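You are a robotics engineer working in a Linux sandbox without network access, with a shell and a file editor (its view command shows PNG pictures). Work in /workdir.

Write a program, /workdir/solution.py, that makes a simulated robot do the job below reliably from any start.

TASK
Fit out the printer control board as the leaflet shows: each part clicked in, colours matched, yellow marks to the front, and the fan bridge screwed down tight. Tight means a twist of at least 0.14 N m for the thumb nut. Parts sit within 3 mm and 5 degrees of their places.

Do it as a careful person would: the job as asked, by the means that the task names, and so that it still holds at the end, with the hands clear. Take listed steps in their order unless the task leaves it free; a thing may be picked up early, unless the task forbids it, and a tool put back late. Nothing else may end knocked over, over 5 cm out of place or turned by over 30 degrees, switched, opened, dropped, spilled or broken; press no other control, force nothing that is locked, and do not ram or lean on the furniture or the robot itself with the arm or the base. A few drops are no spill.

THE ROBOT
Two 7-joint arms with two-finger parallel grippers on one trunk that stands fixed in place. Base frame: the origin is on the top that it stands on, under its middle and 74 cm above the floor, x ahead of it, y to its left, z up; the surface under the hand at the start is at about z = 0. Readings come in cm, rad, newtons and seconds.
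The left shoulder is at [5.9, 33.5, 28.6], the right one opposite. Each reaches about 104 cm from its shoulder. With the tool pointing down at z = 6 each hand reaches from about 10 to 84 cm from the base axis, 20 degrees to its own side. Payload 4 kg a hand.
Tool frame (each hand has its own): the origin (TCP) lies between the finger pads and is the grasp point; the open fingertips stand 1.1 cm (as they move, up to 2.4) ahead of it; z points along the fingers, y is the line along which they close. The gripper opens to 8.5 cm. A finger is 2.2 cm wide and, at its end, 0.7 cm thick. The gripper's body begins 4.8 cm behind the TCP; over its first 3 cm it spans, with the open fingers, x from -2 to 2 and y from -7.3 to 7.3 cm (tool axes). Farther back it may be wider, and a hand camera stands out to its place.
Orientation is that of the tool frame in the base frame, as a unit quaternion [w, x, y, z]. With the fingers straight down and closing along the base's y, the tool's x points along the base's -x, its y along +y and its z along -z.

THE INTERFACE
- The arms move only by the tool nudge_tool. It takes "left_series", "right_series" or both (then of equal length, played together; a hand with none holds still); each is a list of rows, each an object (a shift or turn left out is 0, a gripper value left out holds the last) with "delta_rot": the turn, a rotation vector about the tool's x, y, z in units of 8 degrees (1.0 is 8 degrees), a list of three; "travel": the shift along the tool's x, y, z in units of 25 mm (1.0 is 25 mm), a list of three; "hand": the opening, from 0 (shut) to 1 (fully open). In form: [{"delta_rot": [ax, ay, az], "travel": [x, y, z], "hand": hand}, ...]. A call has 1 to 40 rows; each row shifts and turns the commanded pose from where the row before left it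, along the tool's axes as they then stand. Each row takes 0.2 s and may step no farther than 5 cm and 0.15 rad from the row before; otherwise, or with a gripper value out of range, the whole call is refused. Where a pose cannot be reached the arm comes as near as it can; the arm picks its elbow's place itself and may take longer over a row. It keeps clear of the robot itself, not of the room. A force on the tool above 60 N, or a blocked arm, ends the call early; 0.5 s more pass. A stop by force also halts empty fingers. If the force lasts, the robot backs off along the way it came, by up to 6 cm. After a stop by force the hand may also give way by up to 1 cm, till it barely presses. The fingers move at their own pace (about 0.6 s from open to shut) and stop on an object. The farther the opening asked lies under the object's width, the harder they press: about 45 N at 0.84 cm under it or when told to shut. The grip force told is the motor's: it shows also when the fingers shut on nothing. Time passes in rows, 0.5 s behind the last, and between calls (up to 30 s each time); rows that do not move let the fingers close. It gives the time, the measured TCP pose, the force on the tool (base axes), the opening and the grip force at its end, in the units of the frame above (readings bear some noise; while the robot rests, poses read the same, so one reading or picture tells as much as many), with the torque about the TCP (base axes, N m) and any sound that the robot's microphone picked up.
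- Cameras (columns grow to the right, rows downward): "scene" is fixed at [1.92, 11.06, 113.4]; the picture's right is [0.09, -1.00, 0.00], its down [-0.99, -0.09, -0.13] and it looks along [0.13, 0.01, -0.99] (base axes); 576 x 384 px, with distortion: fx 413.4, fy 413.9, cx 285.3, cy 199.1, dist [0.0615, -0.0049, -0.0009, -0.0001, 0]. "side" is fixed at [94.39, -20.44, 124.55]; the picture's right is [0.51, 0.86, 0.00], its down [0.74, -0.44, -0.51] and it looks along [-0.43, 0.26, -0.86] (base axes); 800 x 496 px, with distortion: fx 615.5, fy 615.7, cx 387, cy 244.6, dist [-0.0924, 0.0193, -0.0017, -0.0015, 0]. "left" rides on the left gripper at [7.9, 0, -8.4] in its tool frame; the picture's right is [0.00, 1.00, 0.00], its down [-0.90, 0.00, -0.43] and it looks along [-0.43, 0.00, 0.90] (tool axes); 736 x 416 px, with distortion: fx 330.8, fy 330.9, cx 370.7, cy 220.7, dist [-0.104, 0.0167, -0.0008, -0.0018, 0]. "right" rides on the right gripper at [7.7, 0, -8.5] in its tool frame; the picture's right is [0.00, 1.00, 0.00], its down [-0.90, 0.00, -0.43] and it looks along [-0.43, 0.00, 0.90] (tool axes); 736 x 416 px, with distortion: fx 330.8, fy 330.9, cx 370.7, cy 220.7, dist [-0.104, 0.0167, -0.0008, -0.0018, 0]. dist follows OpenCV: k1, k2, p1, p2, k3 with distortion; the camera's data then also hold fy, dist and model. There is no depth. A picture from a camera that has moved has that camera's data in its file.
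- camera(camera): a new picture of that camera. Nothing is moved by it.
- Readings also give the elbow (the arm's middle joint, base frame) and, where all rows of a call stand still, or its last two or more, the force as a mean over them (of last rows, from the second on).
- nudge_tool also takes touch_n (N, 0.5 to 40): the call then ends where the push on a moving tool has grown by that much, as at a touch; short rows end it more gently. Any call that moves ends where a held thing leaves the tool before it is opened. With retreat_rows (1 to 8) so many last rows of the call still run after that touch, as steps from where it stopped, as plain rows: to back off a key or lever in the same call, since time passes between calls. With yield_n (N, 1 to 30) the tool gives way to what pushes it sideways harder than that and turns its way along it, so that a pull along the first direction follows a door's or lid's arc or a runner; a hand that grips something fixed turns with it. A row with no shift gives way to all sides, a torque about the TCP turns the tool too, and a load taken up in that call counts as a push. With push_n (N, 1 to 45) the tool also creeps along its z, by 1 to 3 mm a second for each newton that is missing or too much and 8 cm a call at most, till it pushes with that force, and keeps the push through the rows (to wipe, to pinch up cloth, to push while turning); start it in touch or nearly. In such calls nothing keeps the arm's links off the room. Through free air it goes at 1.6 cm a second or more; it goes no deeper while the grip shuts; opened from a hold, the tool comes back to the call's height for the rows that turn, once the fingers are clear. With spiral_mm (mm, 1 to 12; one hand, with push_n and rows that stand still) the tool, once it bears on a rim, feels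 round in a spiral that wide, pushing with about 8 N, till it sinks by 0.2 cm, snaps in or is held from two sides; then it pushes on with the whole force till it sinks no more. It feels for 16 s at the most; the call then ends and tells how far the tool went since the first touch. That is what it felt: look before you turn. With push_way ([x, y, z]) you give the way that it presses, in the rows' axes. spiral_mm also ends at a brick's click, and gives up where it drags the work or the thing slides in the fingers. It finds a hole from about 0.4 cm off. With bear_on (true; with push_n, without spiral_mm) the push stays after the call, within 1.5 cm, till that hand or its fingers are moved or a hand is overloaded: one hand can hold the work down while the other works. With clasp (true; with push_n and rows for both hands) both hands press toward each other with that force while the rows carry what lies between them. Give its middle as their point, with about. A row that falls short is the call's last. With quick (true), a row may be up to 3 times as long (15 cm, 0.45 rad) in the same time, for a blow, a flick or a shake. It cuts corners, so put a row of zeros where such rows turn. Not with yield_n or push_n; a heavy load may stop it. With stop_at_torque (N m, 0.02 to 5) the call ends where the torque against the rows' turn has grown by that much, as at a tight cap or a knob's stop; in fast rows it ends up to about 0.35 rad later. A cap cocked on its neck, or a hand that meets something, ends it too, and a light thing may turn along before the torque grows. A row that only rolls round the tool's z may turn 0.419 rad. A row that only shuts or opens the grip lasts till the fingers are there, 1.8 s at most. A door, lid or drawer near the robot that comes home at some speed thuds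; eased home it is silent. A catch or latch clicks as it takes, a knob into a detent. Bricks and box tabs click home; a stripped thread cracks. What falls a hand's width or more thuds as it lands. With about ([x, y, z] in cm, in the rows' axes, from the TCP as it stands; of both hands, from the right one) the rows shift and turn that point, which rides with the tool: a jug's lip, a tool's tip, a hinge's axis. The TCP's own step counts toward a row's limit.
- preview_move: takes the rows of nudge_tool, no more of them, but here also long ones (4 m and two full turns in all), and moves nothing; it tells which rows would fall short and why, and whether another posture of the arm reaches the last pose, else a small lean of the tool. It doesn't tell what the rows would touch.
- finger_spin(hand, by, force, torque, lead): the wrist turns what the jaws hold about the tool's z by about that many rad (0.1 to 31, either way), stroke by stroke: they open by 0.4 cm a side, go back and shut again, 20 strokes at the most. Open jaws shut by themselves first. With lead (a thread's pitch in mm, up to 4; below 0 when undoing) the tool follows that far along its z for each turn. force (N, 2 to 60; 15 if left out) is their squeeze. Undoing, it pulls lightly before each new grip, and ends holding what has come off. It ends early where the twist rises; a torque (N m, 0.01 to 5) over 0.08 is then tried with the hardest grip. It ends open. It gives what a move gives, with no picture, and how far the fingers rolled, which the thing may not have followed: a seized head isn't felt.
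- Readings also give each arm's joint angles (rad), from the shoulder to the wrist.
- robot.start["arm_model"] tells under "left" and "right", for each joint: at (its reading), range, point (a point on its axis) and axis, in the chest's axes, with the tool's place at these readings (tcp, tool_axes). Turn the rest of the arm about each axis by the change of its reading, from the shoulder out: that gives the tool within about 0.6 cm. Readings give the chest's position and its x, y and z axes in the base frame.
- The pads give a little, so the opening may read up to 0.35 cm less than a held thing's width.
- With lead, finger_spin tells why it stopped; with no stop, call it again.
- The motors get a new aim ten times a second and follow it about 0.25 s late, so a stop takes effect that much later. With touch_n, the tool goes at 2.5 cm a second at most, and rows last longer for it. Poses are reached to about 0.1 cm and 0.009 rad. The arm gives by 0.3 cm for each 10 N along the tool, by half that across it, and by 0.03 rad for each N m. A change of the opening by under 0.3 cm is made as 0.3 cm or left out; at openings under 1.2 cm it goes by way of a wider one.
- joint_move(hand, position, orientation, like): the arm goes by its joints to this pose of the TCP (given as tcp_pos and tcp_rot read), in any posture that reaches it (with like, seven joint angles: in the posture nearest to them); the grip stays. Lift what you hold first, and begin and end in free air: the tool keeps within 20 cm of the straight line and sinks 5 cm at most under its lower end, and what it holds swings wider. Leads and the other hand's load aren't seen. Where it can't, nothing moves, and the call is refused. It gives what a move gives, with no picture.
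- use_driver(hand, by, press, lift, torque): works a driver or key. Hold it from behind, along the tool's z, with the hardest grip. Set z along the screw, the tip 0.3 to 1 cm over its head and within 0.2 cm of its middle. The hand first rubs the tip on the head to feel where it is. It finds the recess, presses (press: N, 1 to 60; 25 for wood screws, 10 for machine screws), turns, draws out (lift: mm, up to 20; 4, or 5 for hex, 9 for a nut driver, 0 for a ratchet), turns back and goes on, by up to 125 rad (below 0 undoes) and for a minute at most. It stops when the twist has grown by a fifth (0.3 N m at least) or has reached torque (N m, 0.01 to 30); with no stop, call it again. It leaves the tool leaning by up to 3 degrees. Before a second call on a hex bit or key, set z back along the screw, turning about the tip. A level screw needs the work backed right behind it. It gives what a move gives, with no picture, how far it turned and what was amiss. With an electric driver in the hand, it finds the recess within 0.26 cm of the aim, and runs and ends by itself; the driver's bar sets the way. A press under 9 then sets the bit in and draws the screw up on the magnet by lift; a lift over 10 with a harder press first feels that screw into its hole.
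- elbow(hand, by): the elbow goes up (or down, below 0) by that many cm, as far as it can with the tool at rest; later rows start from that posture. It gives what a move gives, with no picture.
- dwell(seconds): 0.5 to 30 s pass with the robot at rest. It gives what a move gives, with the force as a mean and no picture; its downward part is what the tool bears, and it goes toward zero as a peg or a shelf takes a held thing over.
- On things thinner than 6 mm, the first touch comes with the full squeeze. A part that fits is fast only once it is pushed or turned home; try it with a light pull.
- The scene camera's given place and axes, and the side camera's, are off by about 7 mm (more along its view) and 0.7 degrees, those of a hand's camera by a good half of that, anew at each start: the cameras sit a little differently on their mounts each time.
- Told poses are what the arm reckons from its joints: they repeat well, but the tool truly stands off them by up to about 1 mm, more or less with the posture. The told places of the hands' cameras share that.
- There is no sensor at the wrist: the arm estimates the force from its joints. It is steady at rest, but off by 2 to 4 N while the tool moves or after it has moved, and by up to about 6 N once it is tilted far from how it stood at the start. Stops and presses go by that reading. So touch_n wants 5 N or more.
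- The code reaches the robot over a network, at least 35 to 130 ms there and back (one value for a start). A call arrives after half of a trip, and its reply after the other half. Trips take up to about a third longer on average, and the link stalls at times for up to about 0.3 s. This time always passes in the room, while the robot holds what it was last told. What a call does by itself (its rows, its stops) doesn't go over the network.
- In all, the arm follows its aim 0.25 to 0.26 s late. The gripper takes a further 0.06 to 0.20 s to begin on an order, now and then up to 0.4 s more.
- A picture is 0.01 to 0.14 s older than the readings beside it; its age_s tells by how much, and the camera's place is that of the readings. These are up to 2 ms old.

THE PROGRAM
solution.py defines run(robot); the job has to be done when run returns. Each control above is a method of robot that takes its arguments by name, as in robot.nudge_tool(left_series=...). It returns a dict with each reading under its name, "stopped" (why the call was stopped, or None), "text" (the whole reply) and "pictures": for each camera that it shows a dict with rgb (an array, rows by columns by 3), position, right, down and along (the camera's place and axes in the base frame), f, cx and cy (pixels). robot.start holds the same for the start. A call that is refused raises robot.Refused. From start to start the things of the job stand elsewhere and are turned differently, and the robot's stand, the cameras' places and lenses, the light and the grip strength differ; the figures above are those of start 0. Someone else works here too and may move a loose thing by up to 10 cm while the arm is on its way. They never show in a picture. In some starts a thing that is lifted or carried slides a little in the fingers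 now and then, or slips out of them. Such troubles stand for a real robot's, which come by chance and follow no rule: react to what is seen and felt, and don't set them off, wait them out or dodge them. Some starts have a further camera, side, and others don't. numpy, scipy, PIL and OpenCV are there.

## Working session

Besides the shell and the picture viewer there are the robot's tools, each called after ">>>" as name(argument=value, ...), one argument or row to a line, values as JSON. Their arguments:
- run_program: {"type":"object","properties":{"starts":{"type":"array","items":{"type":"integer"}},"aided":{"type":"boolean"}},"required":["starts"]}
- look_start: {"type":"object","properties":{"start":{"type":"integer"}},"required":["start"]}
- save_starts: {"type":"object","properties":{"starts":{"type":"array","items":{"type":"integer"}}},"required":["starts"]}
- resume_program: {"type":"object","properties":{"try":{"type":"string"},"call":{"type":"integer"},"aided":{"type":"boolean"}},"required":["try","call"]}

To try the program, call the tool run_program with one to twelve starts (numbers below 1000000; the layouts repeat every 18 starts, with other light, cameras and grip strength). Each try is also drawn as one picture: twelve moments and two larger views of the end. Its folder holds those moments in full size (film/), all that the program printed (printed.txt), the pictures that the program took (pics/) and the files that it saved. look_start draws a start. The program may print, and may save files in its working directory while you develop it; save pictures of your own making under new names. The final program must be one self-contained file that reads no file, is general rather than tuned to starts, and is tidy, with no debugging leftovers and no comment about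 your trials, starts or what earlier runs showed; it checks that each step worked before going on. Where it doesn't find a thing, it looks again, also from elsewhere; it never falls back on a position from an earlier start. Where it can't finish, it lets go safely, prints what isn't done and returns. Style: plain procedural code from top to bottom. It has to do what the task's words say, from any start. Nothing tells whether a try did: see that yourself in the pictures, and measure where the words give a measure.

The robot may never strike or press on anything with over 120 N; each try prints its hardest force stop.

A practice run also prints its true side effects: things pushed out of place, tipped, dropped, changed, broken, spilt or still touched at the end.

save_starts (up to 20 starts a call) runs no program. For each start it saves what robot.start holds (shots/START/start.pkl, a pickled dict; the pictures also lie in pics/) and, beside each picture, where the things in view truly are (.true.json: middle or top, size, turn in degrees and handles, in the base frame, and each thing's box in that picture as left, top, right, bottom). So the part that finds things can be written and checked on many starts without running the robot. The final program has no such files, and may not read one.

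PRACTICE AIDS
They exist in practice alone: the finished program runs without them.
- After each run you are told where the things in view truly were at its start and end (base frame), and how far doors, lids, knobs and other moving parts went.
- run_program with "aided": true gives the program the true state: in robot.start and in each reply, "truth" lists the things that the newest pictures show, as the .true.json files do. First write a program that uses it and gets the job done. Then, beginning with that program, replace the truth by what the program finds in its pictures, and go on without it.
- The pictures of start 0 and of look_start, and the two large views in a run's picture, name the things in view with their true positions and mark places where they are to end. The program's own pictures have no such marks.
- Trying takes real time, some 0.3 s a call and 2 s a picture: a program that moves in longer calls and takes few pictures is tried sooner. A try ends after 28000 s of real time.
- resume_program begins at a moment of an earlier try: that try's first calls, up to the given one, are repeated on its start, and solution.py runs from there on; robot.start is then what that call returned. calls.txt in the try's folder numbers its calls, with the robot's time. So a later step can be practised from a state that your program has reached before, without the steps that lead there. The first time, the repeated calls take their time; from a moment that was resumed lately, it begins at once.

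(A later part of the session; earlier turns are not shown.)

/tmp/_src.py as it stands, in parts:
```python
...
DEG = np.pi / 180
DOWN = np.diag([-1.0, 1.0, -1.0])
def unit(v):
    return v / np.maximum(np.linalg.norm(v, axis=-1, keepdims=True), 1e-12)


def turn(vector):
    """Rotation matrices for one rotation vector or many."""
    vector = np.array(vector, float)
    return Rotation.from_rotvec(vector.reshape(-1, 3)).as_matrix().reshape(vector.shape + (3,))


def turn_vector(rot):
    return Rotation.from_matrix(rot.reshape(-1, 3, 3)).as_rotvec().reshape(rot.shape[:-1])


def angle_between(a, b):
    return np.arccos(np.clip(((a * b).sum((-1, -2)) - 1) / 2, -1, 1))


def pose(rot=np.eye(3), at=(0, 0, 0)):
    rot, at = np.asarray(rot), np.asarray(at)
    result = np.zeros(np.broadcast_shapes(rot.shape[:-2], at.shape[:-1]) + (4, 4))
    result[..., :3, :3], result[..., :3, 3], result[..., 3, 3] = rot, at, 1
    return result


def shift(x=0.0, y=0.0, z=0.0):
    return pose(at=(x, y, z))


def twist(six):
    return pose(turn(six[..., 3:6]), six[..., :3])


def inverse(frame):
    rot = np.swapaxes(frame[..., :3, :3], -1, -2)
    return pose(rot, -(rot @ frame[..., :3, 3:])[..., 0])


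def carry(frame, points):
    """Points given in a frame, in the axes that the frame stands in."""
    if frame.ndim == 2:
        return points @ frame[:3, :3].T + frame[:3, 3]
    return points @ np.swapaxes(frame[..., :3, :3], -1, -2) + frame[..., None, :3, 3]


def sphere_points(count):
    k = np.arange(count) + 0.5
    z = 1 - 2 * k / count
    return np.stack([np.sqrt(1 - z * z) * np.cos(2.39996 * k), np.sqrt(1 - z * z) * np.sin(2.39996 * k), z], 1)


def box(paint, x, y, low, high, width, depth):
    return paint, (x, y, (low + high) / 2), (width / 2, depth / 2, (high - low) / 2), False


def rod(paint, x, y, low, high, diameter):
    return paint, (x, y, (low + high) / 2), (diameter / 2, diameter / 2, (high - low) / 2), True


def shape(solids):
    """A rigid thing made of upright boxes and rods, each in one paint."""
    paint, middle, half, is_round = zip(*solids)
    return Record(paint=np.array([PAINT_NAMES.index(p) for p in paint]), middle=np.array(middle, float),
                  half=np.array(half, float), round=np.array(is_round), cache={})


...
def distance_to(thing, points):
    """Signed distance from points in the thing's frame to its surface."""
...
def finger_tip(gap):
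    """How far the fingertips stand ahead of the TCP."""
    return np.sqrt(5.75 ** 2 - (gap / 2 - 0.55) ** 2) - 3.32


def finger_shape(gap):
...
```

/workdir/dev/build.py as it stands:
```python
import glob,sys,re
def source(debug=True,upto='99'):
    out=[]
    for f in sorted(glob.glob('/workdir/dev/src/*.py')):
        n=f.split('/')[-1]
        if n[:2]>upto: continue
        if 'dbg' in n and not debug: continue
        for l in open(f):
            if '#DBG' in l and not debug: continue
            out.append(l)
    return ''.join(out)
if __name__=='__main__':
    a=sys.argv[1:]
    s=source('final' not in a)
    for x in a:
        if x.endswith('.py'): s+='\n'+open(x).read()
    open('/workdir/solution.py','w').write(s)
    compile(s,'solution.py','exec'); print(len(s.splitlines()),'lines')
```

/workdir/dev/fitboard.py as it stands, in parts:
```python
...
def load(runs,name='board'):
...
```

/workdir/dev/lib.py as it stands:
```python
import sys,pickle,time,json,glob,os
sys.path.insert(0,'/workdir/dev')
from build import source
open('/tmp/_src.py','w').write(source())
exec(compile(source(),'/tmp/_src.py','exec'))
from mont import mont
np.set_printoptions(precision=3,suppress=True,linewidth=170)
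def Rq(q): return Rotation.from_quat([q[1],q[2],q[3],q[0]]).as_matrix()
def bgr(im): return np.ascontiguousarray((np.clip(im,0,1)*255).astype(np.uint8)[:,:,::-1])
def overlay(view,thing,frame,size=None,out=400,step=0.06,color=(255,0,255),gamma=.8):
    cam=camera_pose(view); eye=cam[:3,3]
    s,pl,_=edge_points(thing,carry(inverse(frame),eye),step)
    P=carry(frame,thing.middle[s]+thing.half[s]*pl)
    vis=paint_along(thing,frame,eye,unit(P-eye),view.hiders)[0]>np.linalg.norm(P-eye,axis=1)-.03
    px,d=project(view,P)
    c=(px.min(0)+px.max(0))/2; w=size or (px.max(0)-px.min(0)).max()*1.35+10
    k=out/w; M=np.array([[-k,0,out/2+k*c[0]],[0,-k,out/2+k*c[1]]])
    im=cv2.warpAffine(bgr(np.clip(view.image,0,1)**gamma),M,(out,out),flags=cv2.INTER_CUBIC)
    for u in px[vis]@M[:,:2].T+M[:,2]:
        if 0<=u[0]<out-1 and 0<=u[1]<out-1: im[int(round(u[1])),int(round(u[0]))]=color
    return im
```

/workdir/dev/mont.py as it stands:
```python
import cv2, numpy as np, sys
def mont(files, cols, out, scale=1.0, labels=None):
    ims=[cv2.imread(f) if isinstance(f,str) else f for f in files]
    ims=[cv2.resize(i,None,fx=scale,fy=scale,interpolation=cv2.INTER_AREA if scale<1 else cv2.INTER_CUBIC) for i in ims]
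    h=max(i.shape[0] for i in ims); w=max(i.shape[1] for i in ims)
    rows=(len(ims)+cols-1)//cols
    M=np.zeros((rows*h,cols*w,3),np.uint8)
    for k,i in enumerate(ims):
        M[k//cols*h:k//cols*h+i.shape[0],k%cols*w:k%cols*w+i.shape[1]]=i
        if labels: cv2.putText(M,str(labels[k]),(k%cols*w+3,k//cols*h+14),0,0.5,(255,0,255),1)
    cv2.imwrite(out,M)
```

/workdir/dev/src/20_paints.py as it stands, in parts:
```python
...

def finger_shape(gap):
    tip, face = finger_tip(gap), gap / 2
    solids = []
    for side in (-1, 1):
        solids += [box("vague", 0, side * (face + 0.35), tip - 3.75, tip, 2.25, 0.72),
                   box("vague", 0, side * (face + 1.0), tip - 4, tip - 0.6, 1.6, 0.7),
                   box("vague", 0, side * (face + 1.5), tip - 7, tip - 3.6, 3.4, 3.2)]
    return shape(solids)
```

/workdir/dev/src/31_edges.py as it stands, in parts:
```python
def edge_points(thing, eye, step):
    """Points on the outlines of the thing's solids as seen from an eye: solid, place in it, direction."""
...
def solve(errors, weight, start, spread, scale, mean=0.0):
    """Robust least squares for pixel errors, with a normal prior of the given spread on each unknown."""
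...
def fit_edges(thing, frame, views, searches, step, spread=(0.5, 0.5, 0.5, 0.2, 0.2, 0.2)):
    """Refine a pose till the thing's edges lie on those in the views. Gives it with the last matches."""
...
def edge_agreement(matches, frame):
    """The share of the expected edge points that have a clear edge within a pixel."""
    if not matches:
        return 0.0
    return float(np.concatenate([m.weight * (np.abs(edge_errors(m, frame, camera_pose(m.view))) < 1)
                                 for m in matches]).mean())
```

```bash
cd /workdir/dev; cat > src/21_models.py <<'E'


BOARD_HEIGHT = 1.36
DRIVER_PLACES = {"purple": -5.7, "red": -1.9, "blue": 1.9, "white": 5.7}
STUDS = [np.array([-9.2, 3.8, 4.75]), np.array([9.2, 3.8, 4.75])]


def board_shape():
    solids = [box("board", 0, 0, -0.16, 0, 21, 13), box("vague", 0, 0, -1.0, -0.16, 20, 12),
              box("grey", 0, 0, -BOARD_HEIGHT, -1.0, 23, 14.6), box("vague", 0, 0, -BOARD_HEIGHT, -1.002, 27.4, 2.4),
              box("yellow", -1.4, -5.94, 0, 0.004, 4.62, 0.85),
              box("vague", 3.4, -4.8, 0, 1.0, 2.27, 1.04), box("vague", 7.8, -4.8, 0, 1.002, 1.45, 0.72),
              box("orange", 7.8, -4.8, 0, 1.0, 1.77, 1.04)]
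    for colour, x in DRIVER_PLACES.items():
        solids += [box("black", x + side * 0.635, 3.8, 0, 0.77, 0.42, 2.24) for side in (-1, 1)]
        solids += [box("white" if colour == "white" else "vague", x, 1.9, 0, 0.004, 2.04, 1.15),
                   rod("black", x, 5.8, 0, 0.7, 0.58), rod("white", x, 5.8, 0.7, 0.71, 0.58)]
    for side in (-1, 1):
        solids += [box("black", -1.4 + side * 0.762, -2.2, 0, 0.78, 0.43, 3.98),
                   box("black", 3.0 + side * 0.505, -0.8, 0, 0.72, 0.52, 1.42),
                   box("black", -7.2, -2.6 + side * 1.8, 0, 0.66, 2.0, 0.62),
                   box("vague", -9.2, -2.6 + side * 1.8, 0, 0.004, 2.04, 1.15),
                   rod("vague", side * 9.2, 3.8, 0, 4.75, 0.5), rod("vague", side * 12.7, 0, -1.0, -0.7, 0.95)]
    solids += [box("black", x, y, 0, 0.1, width, depth) for x, y, width, depth in (
        (-4.4, 0.2, 0.6, 0.5), (-4.4, -2.2, 0.8, 1.4), (6.2, 0.4, 1.0, 0.4), (7.8, -1.2, 1.2, 1.2))]
    return shape(solids)


BOARD = board_shape()
E
cat > fitfinger.py <<'E'
from fitboard import *
V,M=load(['005_start0','005_start18']); Fs=pickle.load(open('/tmp/Fs.pkl','rb'))
ms=[]
for v,F in zip(V,Fs):
    F,m=fit_edges(BOARD,F,[v],[3,2,2],.3,[1,1,1,.03,.03,.03]); v.F=F; v.m=m[0]
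for k,mount in enumerate(M):
    vs=[v for v in V if v.k==k]
    # pose-level fit: board pose seen in each view vs common board
    def err(x):
        B=pose(turn(x[8]*Z),[x[6],x[7],x[9]]); out=[]
        for v in vs:
            D=inverse(B)@v.told@twist(x[:6])@inverse(v.told)@v.F
            out+=[D[:3,3]/[.05,.05,.025],turn_vector(D[:3,:3])/[.003,.003,.0015]]
        return np.concatenate(out)
    from scipy.optimize import least_squares
    r=least_squares(err,np.r_[np.zeros(6),35.3,14,-np.pi/2,1.3]); 
    print(r.x, np.sqrt(np.diag(np.linalg.inv(r.jac.T@r.jac))), r.fun.reshape(-1,6).std(0))
    r=least_squares(lambda x:err(np.r_[x,1.36]),r.x[:9]); print('  ',r.x); mount[:]=r.x[:6]
pickle.dump(M,open('/tmp/M.pkl','wb'))
al=np.array([-0.4306,0,0.9025]); NOM=pose(np.stack([Y,np.cross(al,Y),al],1),[7.7,0,-8.42]); print(NOM)
ims=[]
for k in range(4):
    v=[v for v in V if v.k==k][0]; tool=v.told@inverse(NOM); v.hiders=[]
    im=overlay(v,finger_shape(8.5),tool,size=500,out=1500,gamma=.55); ims.append(np.hstack([im[650:1100,250:650],im[650:1100,850:1250]]))
mont(ims,2,'/workdir/viz/a.png')
E
python3 fitfinger.py
```

```text
[-0.043  0.734  0.432  0.     0.004  0.006 35.267 14.087 -1.57   1.576] [0.05  0.041 0.099 0.001 0.002 0.005 0.016 0.015 0.006 0.103] [0.745 0.457 0.74  0.674 0.42  0.626]
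   [-0.042  0.664  0.638  0.     0.004  0.006 35.274 14.091 -1.569]
[ 0.135 -0.068 -0.455 -0.01   0.004 -0.004 35.304 14.065 -1.575  1.521] [0.054 0.042 0.1   0.001 0.002 0.005 0.016 0.015 0.006 0.104] [0.2   0.253 0.521 0.56  0.386 0.188]
   [ 0.134 -0.119 -0.302 -0.01   0.004 -0.004 35.309 14.062 -1.575]
[ 0.502  0.355  0.063  0.003 -0.002  0.001 35.233 13.982 -1.572  1.592] [0.051 0.042 0.099 0.001 0.002 0.005 0.016 0.015 0.006 0.104] [0.253 0.161 0.624 0.746 0.511 0.299]
   [ 0.504  0.28   0.283  0.003 -0.002  0.    35.24  13.986 -1.572]
[-0.133 -0.08   0.226 -0.003  0.002  0.004 35.316 13.921 -1.577  1.547] [0.053 0.042 0.099 0.001 0.002 0.005 0.016 0.015 0.006 0.104] [0.181 0.319 0.531 0.536 0.512 0.281]
   [-0.134 -0.14   0.404 -0.003  0.002  0.004 35.322 13.918 -1.577]
[[ 0.    -0.902 -0.431  7.7  ]
 [ 1.     0.     0.     0.   ]
 [ 0.    -0.431  0.902 -8.42 ]
 [ 0.     0.     0.     1.   ]]
```

View /workdir/viz/a.png

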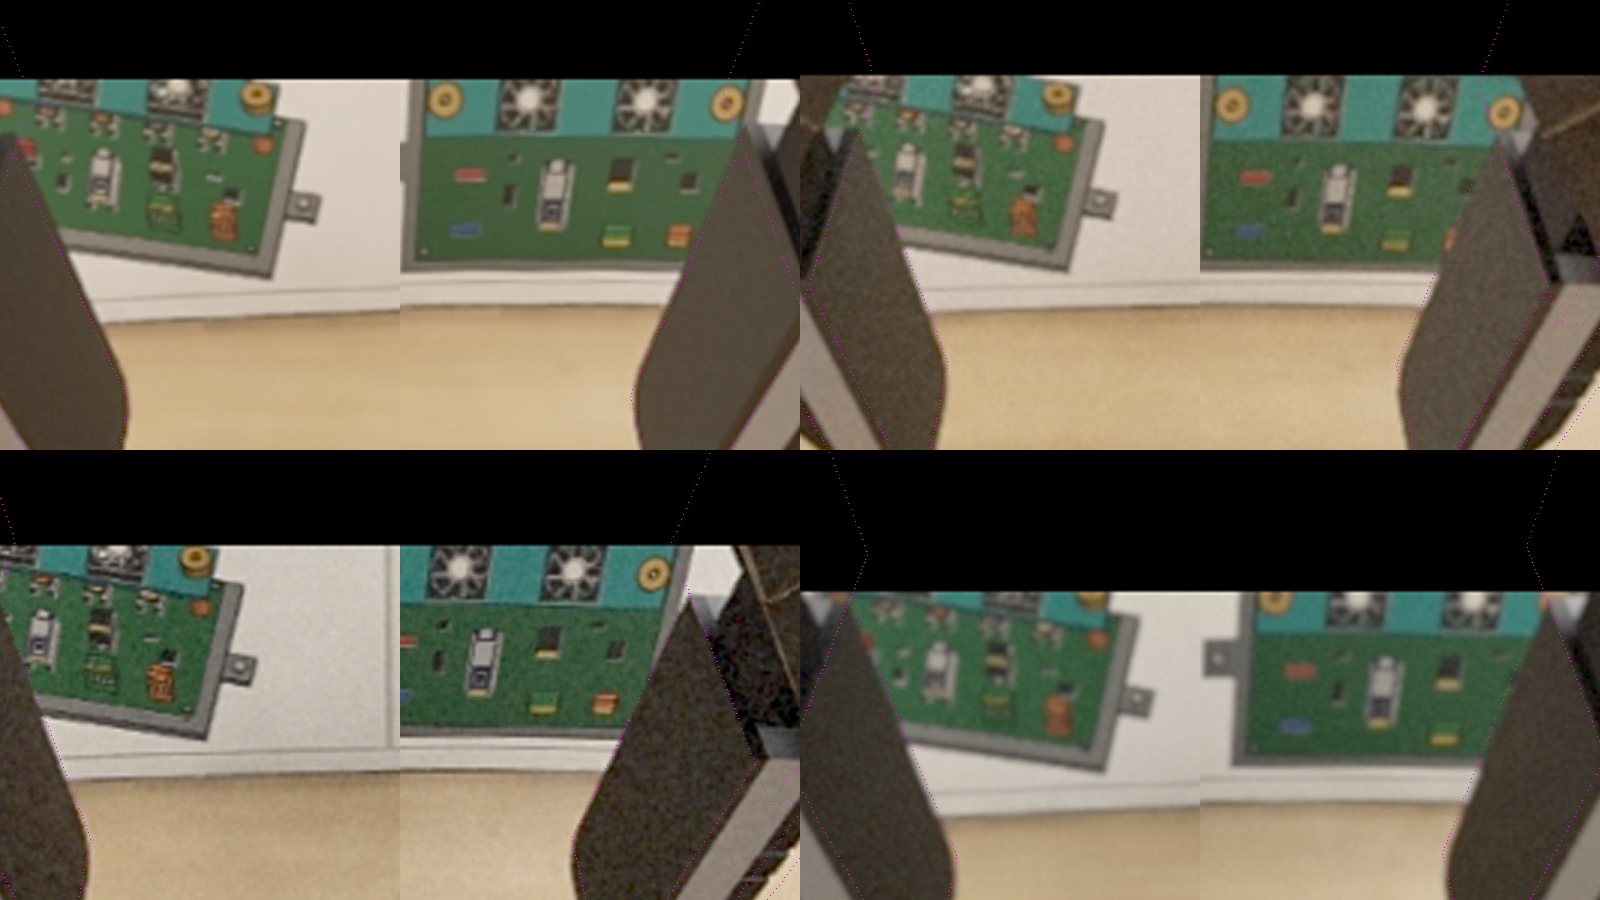

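```bash
cd /workdir/dev; cat > fitfinger2.py <<'E'
from fitboard import *
V,M=load(['005_start0','005_start18']); M0=pickle.load(open('/tmp/M.pkl','rb'))
al=np.array([-0.4306,0,0.9025]); NOM=pose(np.stack([Y,np.cross(al,Y),al],1),[7.7,0,-8.42])
def fs(gap):
    tip,face=finger_tip(gap),gap/2; S=[]
    for side in (-1,1):
        S+=[box("black",0,side*(face+.06),tip-3.75,tip,2.2,.12),box("grey",0,side*(face+.41),tip-3.75,tip,2.2,.58),
            box("vague",0,side*(face+1.0),tip-4,tip-.6,1.5,.6),box("vague",0,side*(face+1.5),tip-7,tip-3.6,3.4,3.2)]
    return shape(S)
th=fs(8.53); ims=[]
for k in range(4):
    M[k][:]=M0[k]; out=[]
    for v in [v for v in V if v.k==k][:8]:
        tool=v.told@inverse(NOM); v.hiders=[]
        F,ms=fit_edges(th,tool,[v],[5,3,2,2],.1,[.5,.5,.5,1e-4,1e-4,1e-4]); out.append(np.r_[(inverse(tool)@F)[:3,3],edge_agreement(ms,F)])
        if len(out)==5:
            for sd in(1,-1):
                t1=shape([box("black",0,sd*(4.265+.06),1.08-3.75,1.08,2.2,.12),box("grey",0,sd*(4.265+.41),1.08-3.75,1.08,2.2,.58),box("vague",0,sd*(4.265+1.0),1.08-4,1.08-.6,1.5,.6)])
                ims.append(overlay(v,t1,F,size=160,out=450,gamma=.6,step=.04))
    print(np.mean(out,0),np.std(out,0))
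mont(ims,4,'/workdir/viz/a.png')
E
python3 fitfinger2.py
```

```text
[-0.18  -0.023  0.162  0.783] [0.001 0.002 0.006 0.024]
[ 0.012 -0.008  0.252  0.781] [0.001 0.    0.008 0.029]
[-0.008  0.016  0.274  0.809] [0.001 0.001 0.004 0.027]
[ 0.016 -0.009  0.222  0.792] [0.001 0.001 0.007 0.032]
```

View /workdir/viz/a.png

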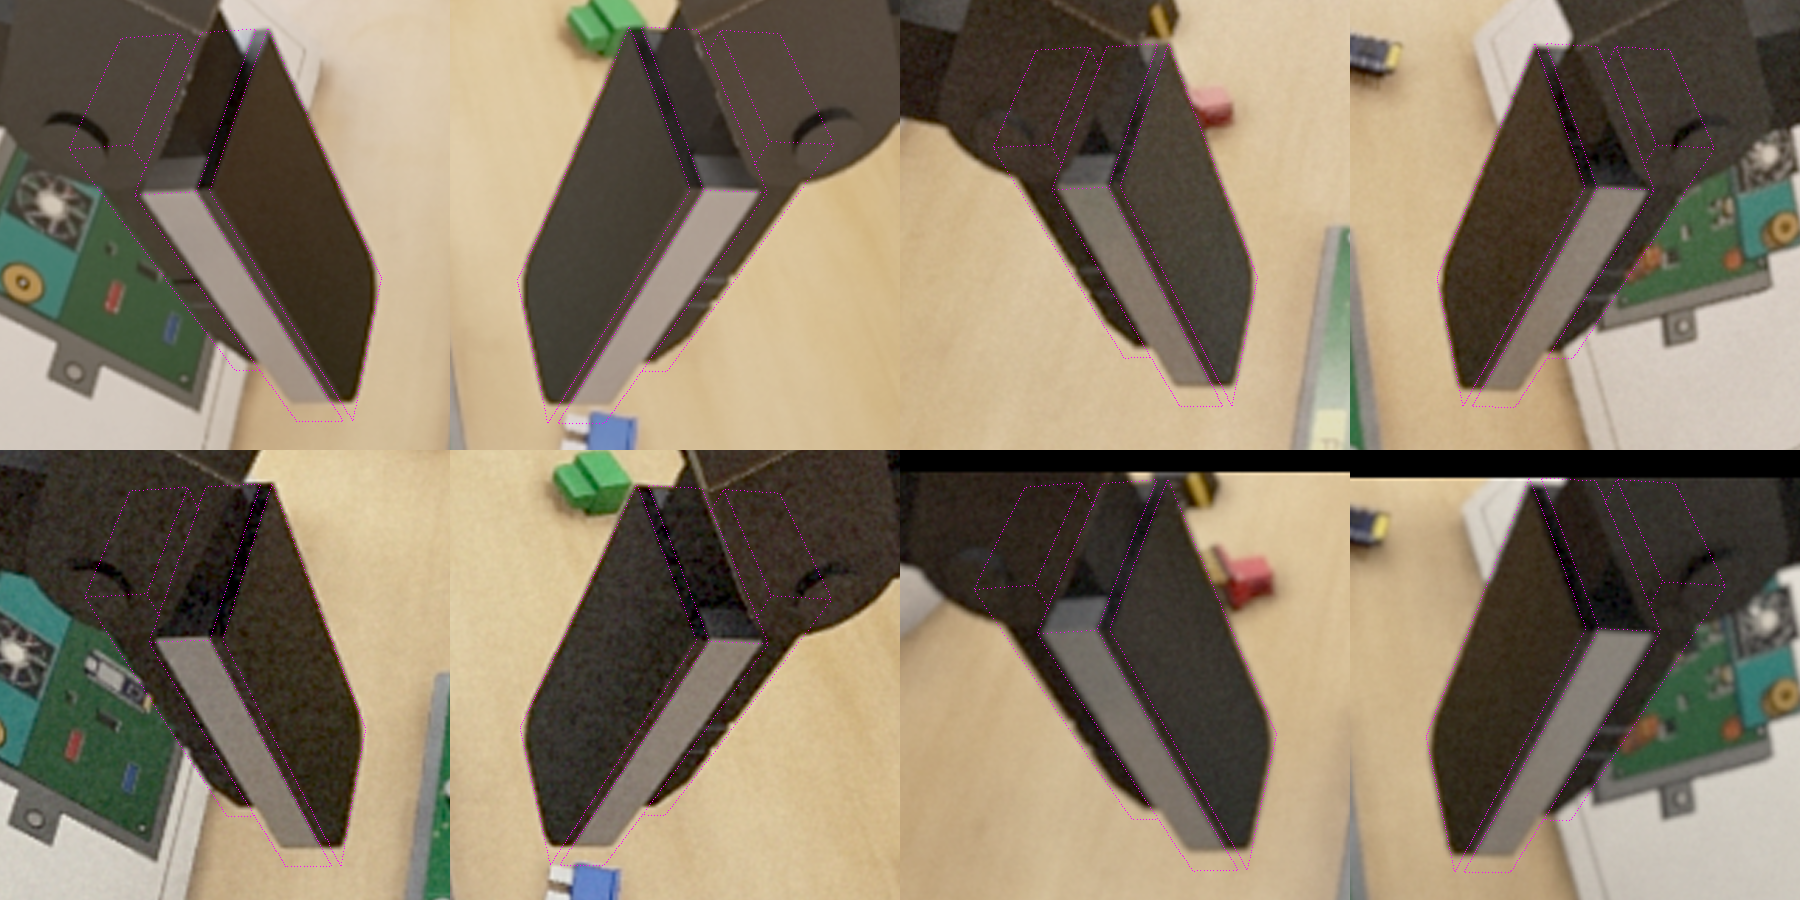

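```bash
cd /workdir/dev; sed -i 's/^BOARD_HEIGHT = 1.36/BOARD_HEIGHT = 1.56/' src/21_models.py; python3 - <<'E'
s=open('/workdir/dev/src/20_paints.py').read()
s=s[:s.index('def finger_shape')]+'''def finger_shape(gap):
    tip, face = finger_tip(gap), gap / 2
    solids = []
    for side in (-1, 1):
        solids += [box("black", 0, side * (face + 0.06), tip - 3.75, tip, 2.2, 0.12),
                   box("grey", 0, side * (face + 0.41), tip - 3.75, tip, 2.2, 0.58),
                   box("vague", 0, side * (face + 1.0), tip - 4, tip - 0.6, 1.5, 0.6),
                   box("vague", 0, side * (face + 1.5), tip - 7, tip - 3.6, 3.4, 3.2)]
    return shape(solids)
'''
open('/workdir/dev/src/20_paints.py','w').write(s)
E
cat > src/40_arm.py <<'E'


# ---------------------------------------------------------------- the arms

FULL_GAP = 8.5
ARM_BALLS = [(1, 1, 3, 0.0, 7.0)] + [(1, 1, 3, t, 6.3) for t in (0.12, 0.24, 0.36, 0.48)] + \
    [(2, 1, 3, t, 6.0) for t in (0.6, 0.73, 0.86)] + [(3, 3, 5, 0.0, 7.2)] + \
    [(3, 3, 5, t, 5.6) for t in (0.17, 0.33)] + [(4, 3, 5, t, 4.9) for t in (0.47, 0.6, 0.73, 0.86)] + \
    [(5, 5, 6, 0.0, 5.9), (5, 5, 6, 0.25, 5.2), (5, 5, 6, 0.5, 4.4), (6, 5, 6, 0.75, 4.4)]
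UPPER_ARM, WRIST = 7, 15
HAND_BALLS = np.array([(0, 0, -14.8, 4.4), (0, 0, -12, 4.4), (0, 1.9, -8.3, 2.9), (0, -1.9, -8.3, 2.9),
                       (0, 0, -6.2, 2.3), (8.1, 0, -9.6, 2.6), (5.4, 0, -11, 1.5), (-4.1, 0, -9, 2.1),
                       (-4.1, 0, -10.9, 2.1)] + [(5.5, y, -14.8, 2.6) for y in (-3, -1, 1, 3)])


def make_hand(name, start):
    model = start["arm_model"][name]
    chest = pose(np.array(start["chest axes"], float).T, np.array(start["chest position"], float))
    points = carry(chest, np.array(model["point"], float))
    link, first, last, share, radius = (np.array(column) for column in zip(*ARM_BALLS))
    tool_axes = Rotation.from_matrix(np.array(model["tool_axes"], float).T).as_matrix()
    return Record(name=name, axes=unit(np.array(model["axis"], float)) @ chest[:3, :3].T, points=points,
                  at=np.array(model["at"], float), limits=np.array(model["range"], float).T,
                  home=chest @ pose(tool_axes, np.array(model["tcp"], float)), side=np.sign(points[0, 1]),
                  ball_link=link, ball_radius=radius,
                  ball_home=points[first] + share[:, None] * (points[last] - points[first]),
                  mount=np.zeros(6), offset=np.zeros(3), held=None, order=FULL_GAP)


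def link_frames(hand, joints):
    rots = turn(hand.axes * (joints - hand.at)[..., None])
    steps = pose(rots, hand.points - (rots @ hand.points[..., None])[..., 0])
    return np.stack(list(itertools.accumulate(np.swapaxes(steps, 0, 1), np.matmul)), 1)


def tool_at(hand, joints):
    return link_frames(hand, np.atleast_2d(joints))[:, 6] @ hand.home


def strain(hand, joints):
    """How near each joint is to an end of its range: 0 when far, -1 or 1 at the lower or upper end."""
    zone = np.array([0.8, 0.5, 0.8, 0.4, 0.8, 0.4, 0.6])
    return np.clip(1 - (hand.limits[1] - joints) / zone, 0, 2) - np.clip(1 - (joints - hand.limits[0]) / zone, 0, 2)


def solve_arm(hand, targets, seeds, rounds=12, wrap=False):
    """Joint angles near the seeds that put the tool at the targets, and whether they do."""
    joints = np.array(seeds, float)
    for step in range(rounds + 1):
        frames = link_frames(hand, joints)
        tool = frames[:, 6] @ hand.home
        error = np.c_[(targets[:, :3, 3] - tool[:, :3, 3]) / 30,
                      turn_vector(targets[:, :3, :3] @ np.swapaxes(tool[:, :3, :3], 1, 2))]
        size = np.linalg.norm(error, axis=1, keepdims=True)
        if step == rounds:
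            return joints, (size[:, 0] < 0.004) & (np.abs(strain(hand, joints)).max(1) < 0.85)
        axes = (frames[..., :3, :3] @ hand.axes[..., None])[..., 0]
        points = (frames[..., :3, :3] @ hand.points[..., None])[..., 0] + frames[..., :3, 3]
        slope = np.concatenate([np.cross(axes, tool[:, None, :3, 3] - points) / 30, axes], 2)
        ease = -0.2 * strain(hand, joints) * (step < rounds - 3)
        want = error * np.minimum(1, 0.8 / (size + 1e-9)) - (ease[:, None] @ slope)[:, 0]
        square = np.swapaxes(slope, 1, 2) @ slope + (1e-4 + 0.03 * np.minimum(size, 1))[..., None] * np.eye(6)
        joints = joints + ease + (slope @ np.linalg.solve(square, want[..., None]))[..., 0]
        if wrap:
            joints[:, ::2] = (joints[:, ::2] + np.pi) % (2 * np.pi) - np.pi
        joints[:, 1::2] = np.clip(joints[:, 1::2], *hand.limits[:, 1::2])


def postures(hand, targets, kinds=4):
    """Several postures for each target: the target's index and the joint angles of each."""
    if not hasattr(hand, "seeds"):
        random = np.random.default_rng(0)
        seeds = random.uniform([-2.6, -0.5, -1.6, 0.3, -2.2, -1.9, 0], [2.6, 1.5, 1.6, 2.5, 2.2, 1.9, 0], (30000, 7))
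        frames = link_frames(hand, seeds)
        hand.seeds = seeds[carry(frames[:, 2], hand.points[3:4])[:, 0, 2] > 45]
        hand.seed_tools = tool_at(hand, hand.seeds)
    keys = [np.c_[t[:, :3, 3] - 31 * t[:, :3, 2], 25 * t[:, :3, 2]] for t in (targets, hand.seed_tools)]
    apart = (keys[1] ** 2).sum(1) - 2 * keys[0] @ keys[1].T + 25 * (hand.seeds[:, [2, 4]] ** 2).sum(1)
    nearest = np.argpartition(apart, kinds - 1, axis=1)[:, :kinds - 1]
    seeds = np.concatenate([np.tile(hand.joints, (len(targets), 1, 1)), hand.seeds[nearest]], 1).reshape(-1, 7)
    index = np.repeat(np.arange(len(targets)), kinds)
    rest = np.swapaxes(tool_at(hand, seeds)[:, :3, :3], 1, 2) @ targets[index, :3, :3]
    roll = np.arctan2(rest[:, 1, 0] - rest[:, 0, 1], rest[:, 0, 0] + rest[:, 1, 1])
    seeds[:, 6] += roll * np.sign(hand.axes[6] @ hand.home[:3, 2])
    joints, reached = solve_arm(hand, targets[index], seeds, 16, wrap=True)
    return index[reached], joints[reached]


def hand_balls(gap, held=None):
    """Balls (x, y, z, radius) in the tool's frame that cover the hand and what it holds."""
    tip, face = finger_tip(gap), gap / 2
    finger = [(x, face + 0.35, tip - 0.35 - 0.6 * k, 0.35) for x in (-0.75, -0.25, 0.25, 0.75) for k in range(6)]
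    finger += [(x, face + y, tip, 0) for x in (-1.1, -0.37, 0.37, 1.1) for y in (0, 0.7)]
    finger += [(x, face + 0.95, tip - 1.0 - 0.7 * k, 0.4) for x in (-0.38, 0.38) for k in range(4)]
    finger += [(x, face + y, tip - z, r) for x in (-0.7, 0.7)
               for y, z, r in ((0.9, 4.5, 1.1), (2.3, 4.9, 1.1), (0.3, 6.5, 1.4))]
    finger += [(0, (face + 2.6) * (1 - t) + 5.6 * t, (tip - 5) * (1 - t) - 6.8 * t, 1.9) for t in (0.35, 0.7, 1)]
    balls = [HAND_BALLS, finger, np.array(finger) * [1, -1, 1, 1]]
    if held is not None:
        thing, in_hand = held
        balls.append(np.c_[carry(in_hand, hull_points(thing)), np.full(len(hull_points(thing)), 0.05)])
    return np.concatenate(balls)


def hull_points(thing):
    """A few points spread over the thing's edges."""
    if "hull" not in thing.cache:
        solid, place, _ = edge_points(thing, 50 * X, 0.25)
        points = thing.middle[solid] + thing.half[solid] * place
        chosen = list(np.unique((points @ sphere_points(40).T).argmax(0)))
        apart = np.linalg.norm(points[:, None] - points[chosen], axis=2).min(1)
        while apart.max() > 0.5 and len(chosen) < 70:
            chosen.append(apart.argmax())
            apart = np.minimum(apart, np.linalg.norm(points - points[chosen[-1]], axis=1))
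        thing.cache["hull"] = points[chosen]
    return thing.cache["hull"]


def load_of(hand):
    return None if hand.held is None else (hand.held.thing, hand.held.in_hand)


def arm_balls(hand, joints, balls):
    """Middles (postures x balls x 3) and radii of the balls that cover the arm, then the hand."""
    frames = link_frames(hand, np.atleast_2d(joints))
    links = frames[:, hand.ball_link]
    middles = (links[..., :3, :3] @ hand.ball_home[..., None])[..., 0] + links[..., :3, 3]
    return (np.concatenate([middles, carry(frames[:, 6] @ hand.home, balls[:, :3])], 1),
            np.r_[hand.ball_radius, balls[:, 3]])


def room_clearance(things, middles, radii, table=True):
    """The least distance (up to 4 cm) from each set of balls to the table and the things."""
    flat, flat_radii = middles.reshape(-1, 3), np.tile(radii, len(middles))
    least = np.minimum(flat[:, 2] - flat_radii, 4) if table else np.full(len(flat), 4.0)
    for thing, frame in things:
        low, high = (thing.middle - thing.half).min(0), (thing.middle + thing.half).max(0)
        local = (flat - frame[:3, 3]) @ frame[:3, :3]
        near = np.flatnonzero((np.abs(local - (low + high) / 2) - (high - low) / 2).max(1) - flat_radii < least)
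        if len(near):
            least[near] = np.minimum(least[near], distance_to(thing, local[near]) - flat_radii[near])
    return least.reshape(len(middles), -1).min(1)


def ball_clearance(middles, radii, others, other_radii):
    """The least distance between two sets of balls, set by set."""
    a, b = middles.astype(np.float32), others.astype(np.float32)
    square = (a * a).sum(2)[:, :, None] + (b * b).sum(2)[:, None] - 2 * a @ np.swapaxes(b, 1, 2)
    return (np.sqrt(np.maximum(square, 0)) - (radii[:, None] + other_radii).astype(np.float32)).min((1, 2))


def arm_clearance(hand, joints, balls, things, other_arm=None):
    middles, radii = arm_balls(hand, joints, balls)
    own_foot = hand.points[0] + np.outer([-12, -8, -4, 0, 4, 8], Z)
    least = np.minimum.reduce([
        room_clearance(things, middles[:, 2:], radii[2:]),
        ball_clearance(middles[:, WRIST:], radii[WRIST:], middles[:, :UPPER_ARM], radii[:UPPER_ARM]),
        ball_clearance(middles[:, WRIST:], radii[WRIST:], own_foot[None], np.full(6, 4.9))])
    if other_arm is not None:
        least = np.minimum(least, ball_clearance(middles, radii, *other_arm))
    return least
E
cat > src/41_moves.py <<'E'


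# ---------------------------------------------------------------- moving

def note_readings(cell, reply):
    for hand in cell.hands:
        if hand.name + "_tcp_pos" in reply:
            w, x, y, z = reply[hand.name + "_tcp_rot"]
            hand.read = pose(Rotation.from_quat([x, y, z, w]).as_matrix(), np.array(reply[hand.name + "_tcp_pos"]))
            hand.tool = pose(at=hand.offset) @ hand.read
            hand.joints = np.array(reply[hand.name + "_joint angles"], float)
            hand.gap = reply[hand.name + "_finger_gap"]
            hand.force = np.array(reply[hand.name + "_contact_force"], float)
    log_reply(cell, reply)  #DBG
    return reply


def rows_through(start, poses, step=4.8, sweep=0.145):
    """Rows that lead the tool from a pose through others, in steps no longer than given."""
    rows = []
    for end in poses:
        change = inverse(start) @ end
        vector = turn_vector(change[:3, :3])
        count = int(np.ceil(max(np.linalg.norm(change[:3, 3]) / step, np.linalg.norm(vector) / sweep, 1e-6)))
        for k in range(count):
            rows.append({"travel": (change[:3, 3] @ turn(vector * k / count) / count / 2.5).tolist(),
                         "delta_rot": (vector / count / (8 * DEG)).tolist()})
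        start = end
    return rows


def play(cell, hand, rows, **options):
    """Send rows to one arm, 40 at a time, till they are done or a call is stopped."""
    for first in range(0, len(rows), 40):
        reply = note_readings(cell, cell.robot.nudge_tool(**{hand.name + "_series": rows[first:first + 40]}, **options))
        if reply["stopped"]:
            break
    return reply


def slide(cell, hand, *poses, step=2.5, **options):
    """Move the tool along straight lines through the poses."""
    return play(cell, hand, rows_through(hand.tool, poses, step), **options)


def set_gap(cell, hand, gap):
    hand.order = gap
    return play(cell, hand, [{"hand": float(np.clip(gap / FULL_GAP, 0, 1))}])


def other_of(cell, hand):
    return cell.hands[hand is cell.hands[0]]


def arm_now(hand):
    return arm_balls(hand, hand.joints, hand_balls(hand.gap, load_of(hand)))


def obstacles(cell, without=None):
    """The furniture and every part that is not in a hand, as (thing, pose) pairs."""
    return list(cell.furniture.values()) + [(p.thing, p.frame) for p in cell.parts if p.frame is not None
                                            and p is not without and all(h.held is not p for h in cell.hands)]


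def fill_path(waypoints, step=0.05):
    pieces = [np.linspace(a, b, int(np.abs(b - a).max() / step) + 2)[1:] for a, b in zip(waypoints, waypoints[1:])]
    return np.concatenate([[waypoints[0]]] + pieces)


def path_is_clear(hand, path, balls, things, other_arm):
    """Whether a path keeps its distance, which may shrink only close to its ends."""
    if (arm_clearance(hand, path[::5], balls, things, other_arm) < -1.5).any():
        return False
    clear = arm_clearance(hand, path, balls, things, other_arm)
    moved = np.r_[0, np.cumsum(np.abs(np.diff(path, axis=0)).max(1))] * 4
    return (clear >= np.minimum(2.0, np.minimum(clear[0] + moved, clear[-1] + moved[-1] - moved) - 0.3)).all()


def plan_path(hand, goal, balls, things, other_arm):
    """Waypoints in joint space from the present posture to the goal, or None."""
    ends = np.array([hand.joints, goal])
    tools = tool_at(hand, ends)
    stages = [[[], []]]
    for back, up in ((0, 6), (5, 5), (4, 14), (6, 26)):
        raised = pose(at=up * Z) @ tools @ shift(z=-back)
        joints, reached = solve_arm(hand, raised, ends)
        stages.append([[joints[k]] if reached[k] else stages[-1][k] for k in (0, 1)])
    routes = [a[0] + b[1] for a, b in itertools.product(stages, stages)]
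    random = np.random.default_rng(1)
    for _ in range(40):
        stage = stages[random.integers(len(stages))]
        middle = ends.mean(0) * [1, 0.5, 1, 0.8, 1, 1, 1] + random.normal(0, 0.45, 7)
        routes.append(stage[0] + [np.clip(middle, hand.limits[0] + 0.2, hand.limits[1] - 0.2)] + stage[1])
    routes = {np.array(route).tobytes(): np.array([ends[0]] + route + [goal]) for route in routes}
    for route in sorted(routes.values(), key=lambda r: np.linalg.norm(np.diff(r, axis=0), axis=1).sum()):
        if path_is_clear(hand, fill_path(route), balls, things, other_arm):
            return route
    return None


def thin_out(tools):
    """The fewest of the poses that can follow each other as single rows."""
    kept = [0]
    for k in range(2, len(tools)):
        change = inverse(tools[kept[-1]]) @ tools[k]
        if np.linalg.norm(change[:3, 3]) > 4.8 or angle_between(change[:3, :3], np.eye(3)) > 0.145:
            kept.append(k - 1)
    return tools[kept[1:] + [len(tools) - 1]]


def rows_fall_short(cell, hand, poses):
    poses = np.asarray(poses)[np.unique(np.linspace(0, len(poses) - 1, 40).round().astype(int))]
    reply = cell.robot.preview_move(**{hand.name + "_series": rows_through(hand.tool, poses, 400, 3)})
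    if "short" in reply["text"]: log("preview", reply["text"][:260])  #DBG
    return "short" in reply["text"]


def follow(cell, hand, route, target, onward=()):
    """Drive along a route in joint space to the target: by rows where they get there, else by joints."""
    tools = thin_out(tool_at(hand, fill_path(route, 0.01)))
    tools[-1] = target
    if not rows_fall_short(cell, hand, list(tools) + list(onward)):
        reply = slide(cell, hand, *tools, step=4.9)
    else:
        for joints in fill_path(route, 1.2)[1:]:
            tool = tool_at(hand, joints)[0]
            x, y, z, w = Rotation.from_matrix(tool[:3, :3]).as_quat()
            try:
                reply = note_readings(cell, cell.robot.joint_move(
                    hand=hand.name, position=tool[:3, 3].tolist(), orientation=[w, x, y, z], like=joints.tolist()))
            except cell.robot.Refused as refusal:
                log("joint_move refused", refusal)  #DBG
                return False
            if reply["stopped"]:
                break
    return not reply["stopped"] and is_near(hand.tool, target, 0.6, 0.05)


def is_near(a, b, distance, angle):
    return np.linalg.norm(a[:3, 3] - b[:3, 3]) < distance and angle_between(a[:3, :3], b[:3, :3]) < angle


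def effort(hand, joints):
    """Roughly the seconds that it takes to get into postures, plus a charge for strained joints."""
    away = np.abs(joints - hand.joints) * [2.2, 2.2, 2.0, 1.8, 1.6, 1.4, 1.3]
    return np.linalg.norm(away, axis=-1) + 3 * (strain(hand, joints) ** 2).sum(-1)


def make_way(cell, hand, sweep):
    """Move an idle arm till it is clear of the balls that the other arm will sweep through."""
    balls, things = hand_balls(hand.gap, load_of(hand)), obstacles(cell)
    here = hand.tool[:3, 3]
    places = [here + [x, hand.side * y, z] for x in (-10, 0, 10) for y in (0, 12, 25) for z in (6, 16)]
    places += [(x, hand.side * y, 30) for x, y in ((40, 25), (40, 45), (30, 65), (10, 75), (-15, 70))]
    rolls = [turn(a * Z) @ DOWN for a in np.arange(4) * np.pi / 2] + [hand.tool[:3, :3]]
    targets = np.array([pose(rot, np.array(place, float)) for place in places for rot in rolls])
    index, joints = postures(hand, targets, 2)
    for k in np.argsort(effort(hand, joints)):
        if arm_clearance(hand, joints[k], balls, things, sweep)[0] > 3.5:
            route = plan_path(hand, joints[k], balls, things, arm_now(other_of(cell, hand)))
            if route is not None and follow(cell, hand, route, targets[index[k]]):
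                return True
    return False


def go(cell, hand, joints, target, onward=(), may_shoo=True):
    """Bring the tool to the target in the given posture; the other arm makes way if it has to."""
    other = other_of(cell, hand)
    balls, things = hand_balls(hand.gap, load_of(hand)), obstacles(cell)
    route = plan_path(hand, joints, balls, things, None if may_shoo else arm_now(other))
    if route is None:
        return False
    if may_shoo:
        beyond = solve_arm(hand, np.array(onward), np.tile(joints, (len(onward), 1)))[0] if len(onward) else []
        middles, radii = arm_balls(hand, fill_path(list(route) + list(beyond), 0.12), balls)
        sweep = middles[:, radii > 1].reshape(1, -1, 3), np.tile(radii[radii > 1] + 1.5, len(middles))
        if ball_clearance(*arm_now(other), *sweep)[0] < 1.5:
            make_way(cell, other, sweep)
            route = plan_path(hand, joints, balls, things, arm_now(other))
    return route is not None and follow(cell, hand, route, target, onward)


def go_to_best(cell, options, may_shoo=True):
    """Go to the cheapest of (hand, targets, costs) options that is in reach. Gives the hand and target."""
    choices, things = [], obstacles(cell)
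    for hand, targets, costs in options:
        index, joints = postures(hand, targets)
        if len(index):
            clear = arm_clearance(hand, joints, hand_balls(hand.gap, load_of(hand)), things) > 1.0
            totals = np.broadcast_to(costs, len(targets))[index] + effort(hand, joints)
            choices += [(totals[k], hand, joints[k], targets[index[k]]) for k in np.flatnonzero(clear)]
    for _, hand, joints, target in sorted(choices, key=lambda c: c[0])[:8]:
        if go(cell, hand, joints, target, may_shoo=may_shoo):
            return hand, target
    return None, None
E
cat > src/05_dbg.py <<'E'
import pickle, time, os
T0 = time.time(); LOG = []; CLOCK = [0.0]
def log(*a):
    s = ' '.join(np.array2string(x, precision=2, suppress_small=True, max_line_width=200) if isinstance(x, np.ndarray) else ('%.2f' % x if isinstance(x, (float, np.floating)) else str(x)) for x in a)
    with open('log.txt', 'a') as f: f.write('[%4.0f|%4.0f] %s\n' % (CLOCK[0], time.time() - T0, s))
def log_reply(cell, reply):
    if 'clock' in reply: CLOCK[0] = reply['clock']
    extra = {k: v for k, v in reply.items() if not any(k.endswith(e) for e in ('_tcp_pos', '_tcp_rot', '_contact_force', '_wrist_torque', '_finger_gap', '_gripper_force', 'joint angles', '_elbow')) and k not in ('text', 'clock', 'chest position', 'chest axes', 'truth', 'pictures', 'arm_model') and 'joints allow' not in k and v}
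    if extra: log('   reply', extra)
    if reply.get('truth'): cell.truth = reply['truth']
def dump(name, obj):
    with open('dump.pkl', 'ab') as f: pickle.dump((name, CLOCK[0], obj), f)
def packview(v):
    d = dict(vars(v)); d['image'] = (np.clip(v.image / getattr(v, 'gain', 1), 0, 1) * 255).round().astype(np.uint8); d['mount'] = v.mount.copy()
    d['hiders'] = [(dict(vars(t), cache={}), f) for t, f in v.hiders]; d.pop('cache', None)
    return d
E
cat > src/42_cell.py <<'E'


def make_cell(robot):
    hands = [make_hand(name, robot.start) for name in ("left", "right")]
    trunk = [rod("grey", 0, 0, 0, 5, 10), box("black", -2, 0, 5, 11, 19, 6.4)]
    for hand in hands:
        trunk += [rod("white", *hand.points[0, :2], 0, 18, 9.4),
                  box("white", hand.points[0, 0] - 4, hand.points[0, 1], 0, 10, 4, 6)]
    cell = Record(robot=robot, hands=hands, parts=[], views=[], furniture={
        "trunk": (shape(trunk), pose()),
        "mast": (shape([box("black", 0, 0, 0, 130, 6.5, 4)]), pose(turn(-12.3 * DEG * Y), (0, 0, 9)))})
    note_readings(cell, robot.start)
    return cell
E
cat > t_motion.py <<'E'
def run(robot):
    cell=make_cell(robot); L,R=cell.hands
    cell.furniture['leaflet']=(shape([box('white',0,0,0,27,20,43)]),shift(58.5,15,0))
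    cell.furniture['low']=(shape([box('white',0,0,0,7,60,130)]),shift(30,0,0))
    def rep(tag,h,T): log(tag,h.name,(inverse(T)@h.tool)[:3,3],turn_vector((inverse(T)@h.tool)[:3,:3])/DEG,h.joints)
    for h,p,rot in [(R,(30,-10,15),DOWN),(R,(30,10,15),turn(2*Z)@DOWN),(R,(20,-20,15),turn(-2*Z)@DOWN),(R,(12,20,14),turn(.3*X)@DOWN),(L,(30,-5,14),turn(-.7*X)@turn(1.57*Z)@DOWN),(L,(12,42,13),turn(.6*Y)@DOWN),(R,(30,-20,15),DOWN)]:
        T=pose(rot,np.array(p,float)); r=go_to_best(cell,[(h,T[None],0)]); rep('go %s'%(r[0] is not None),h,T)
    for d in (.02,.02,.02,.05,.05,-.05,.1,-.1,.2,-.2,0,0):
        T=R.tool; r=play(cell,R,[{'travel':[d/2.5,0,0]}]); rep('small %g'%d,R,T)
    for d in (.05,.05,-.05,.1,-.1):
        T=R.tool; r=play(cell,R,[{'travel':[0,0,d/2.5]}]); rep('smallz %g'%d,R,T)
    for g in (3,2.5,2.2,1.0,.6,0,1,8.5):
        r=set_gap(cell,R,g); log('gap',g,R.gap,r['right_gripper_force'])
    # how near may the hands come
    set_gap(cell,L,1.9); set_gap(cell,R,3)
    for k,(rl,rr) in enumerate([(90,90),(-90,90),(-90,0)]):
        P=pose(turn(45*DEG*X),(32,0,18.))
        TL=P@pose(turn(-90*DEG*X)@turn(rl*DEG*Z)@DOWN)@shift(0,0,-2)
        TL=pose(at=-1.1*P[:3,2])@TL
        TR=P@pose(turn(rr*DEG*Z)@DOWN)@shift(0,0,-2.6)
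        go_to_best(cell,[(L,TL[None],0)]); rep('L',L,TL)
        go_to_best(cell,[(R,(TR@shift(z=-5))[None],0)],False); rep('R',R,TR)
        log('clear',ball_clearance(*arm_now(L),*arm_balls(R,solve_arm(R,TR[None],R.joints[None])[0],hand_balls(3))))
        log(robot.preview_move(right_series=rows_through(R.tool,[TR],.5))['text'])
        r=slide(cell,R,TR,step=1); rep('R in',R,TR); log(R.force,L.force)
        robot.camera(camera='right'); robot.camera(camera='left')
        r=slide(cell,R,TR@shift(z=.6),step=.2,touch_n=5); rep('R touch',R,TR); log(R.force,L.force)
        slide(cell,R,TR@shift(z=-9))
E
python3 build.py t_motion.py; cd ..; python3 - <<'E'
import sys; sys.path.insert(0,'dev')
from lib import *
st=pickle.load(open('shots/0/start.pkl','rb'))
cell=make_cell(Record(start=st)); L,R=cell.hands
r=np.random.default_rng(0)
T=pose(turn(r.normal(0,.4,(300,3)))@turn(r.uniform(-3.14,3.14,(300,1))*Z)@DOWN,r.uniform([15,-40,3],[55,40,20],(300,3)))
for h in (L,R):
  for rep in range(2):
    t=time.time(); i,q=postures(h,T); print(len(set(i)),len(i),time.time()-t)
t=time.time(); c=arm_clearance(R,q,hand_balls(3),obstacles(cell),arm_now(L)); print(time.time()-t,(c>0).mean(),len(hand_balls(3)))
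E
rm -f log.txt
```

```text
765 lines
230 908 0.821986198425293
230 908 0.2928619384765625
232 907 0.583939790725708
232 907 0.3063664436340332
0.20685434341430664 0.9173098125689085 111
```

>>> run_program(
  starts=[0],
)

```text
start 0: the program ran to its end; ended at 92 s after 68 calls; force stops 0; side effects: none; picture: runs/006_start0/film.png
truly, at the start (base frame, cm): orange spacer middle [9.9, -9.0, 1.7], turned -46.0 degrees; orange spacer middle [35.5, -29.7, 1.7], turned -54.0 degrees; fan bridge middle [51.7, -19.7, 1.0], turned -174.0 degrees; purple stepper driver middle [28.7, 39.9, 0.7], turned -85.0 degrees; red stepper driver middle [22.5, 31.4, 0.7], turned 31.0 degrees; blue stepper driver middle [23.6, 53.4, 0.7], turned 174.0 degrees; white stepper driver middle [42.2, 58.7, 0.7], turned 171.0 degrees; processor module middle [43.0, 34.4, 0.7], turned 71.0 degrees; black relay middle [19.3, 37.4, 0.8], turned 89.0 degrees; red fuse middle [41.2, -5.7, 0.2], turned -112.0 degrees; blue fuse middle [24.1, 10.4, 0.2], turned -107.0 degrees; green terminal block middle [20.1, -7.3, 0.7], turned -75.0 degrees; orange terminal block middle [21.4, 4.9, 0.7], turned 142.0 degrees; thumb nut middle [28.1, -19.1, 1.3], turned -165.0 degrees; thumb nut middle [12.1, -16.1, 0.7], turned 65.0 degrees; leaflet middle [58.5, 14.9, 13.3], turned -89.0 degrees
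truly, at the end (base frame, cm): orange spacer middle [9.9, -9.0, 1.7], turned -46.0 degrees; orange spacer middle [35.5, -29.7, 1.7], turned -54.0 degrees; fan bridge middle [51.7, -19.7, 1.0], turned -174.0 degrees; purple stepper driver middle [28.7, 39.9, 0.7], turned -85.0 degrees; red stepper driver middle [22.5, 31.4, 0.7], turned 31.0 degrees; blue stepper driver middle [23.6, 53.4, 0.7], turned 174.0 degrees; white stepper driver middle [42.2, 58.7, 0.7], turned 171.0 degrees; processor module middle [43.0, 34.4, 0.7], turned 71.0 degrees; black relay middle [19.3, 37.4, 0.8], turned 89.0 degrees; red fuse middle [41.2, -5.7, 0.2], turned -112.0 degrees; blue fuse middle [24.1, 10.4, 0.2], turned -107.0 degrees; green terminal block middle [20.1, -7.3, 0.7], turned -75.0 degrees; orange terminal block middle [21.4, 4.9, 0.7], turned 142.0 degrees; thumb nut middle [28.1, -19.1, 1.3], turned -165.0 degrees; thumb nut middle [12.1, -16.1, 0.7], turned 65.0 degrees; white parts holder middle [32.4, -12.6, 0.9], turned -87.0 degrees
```

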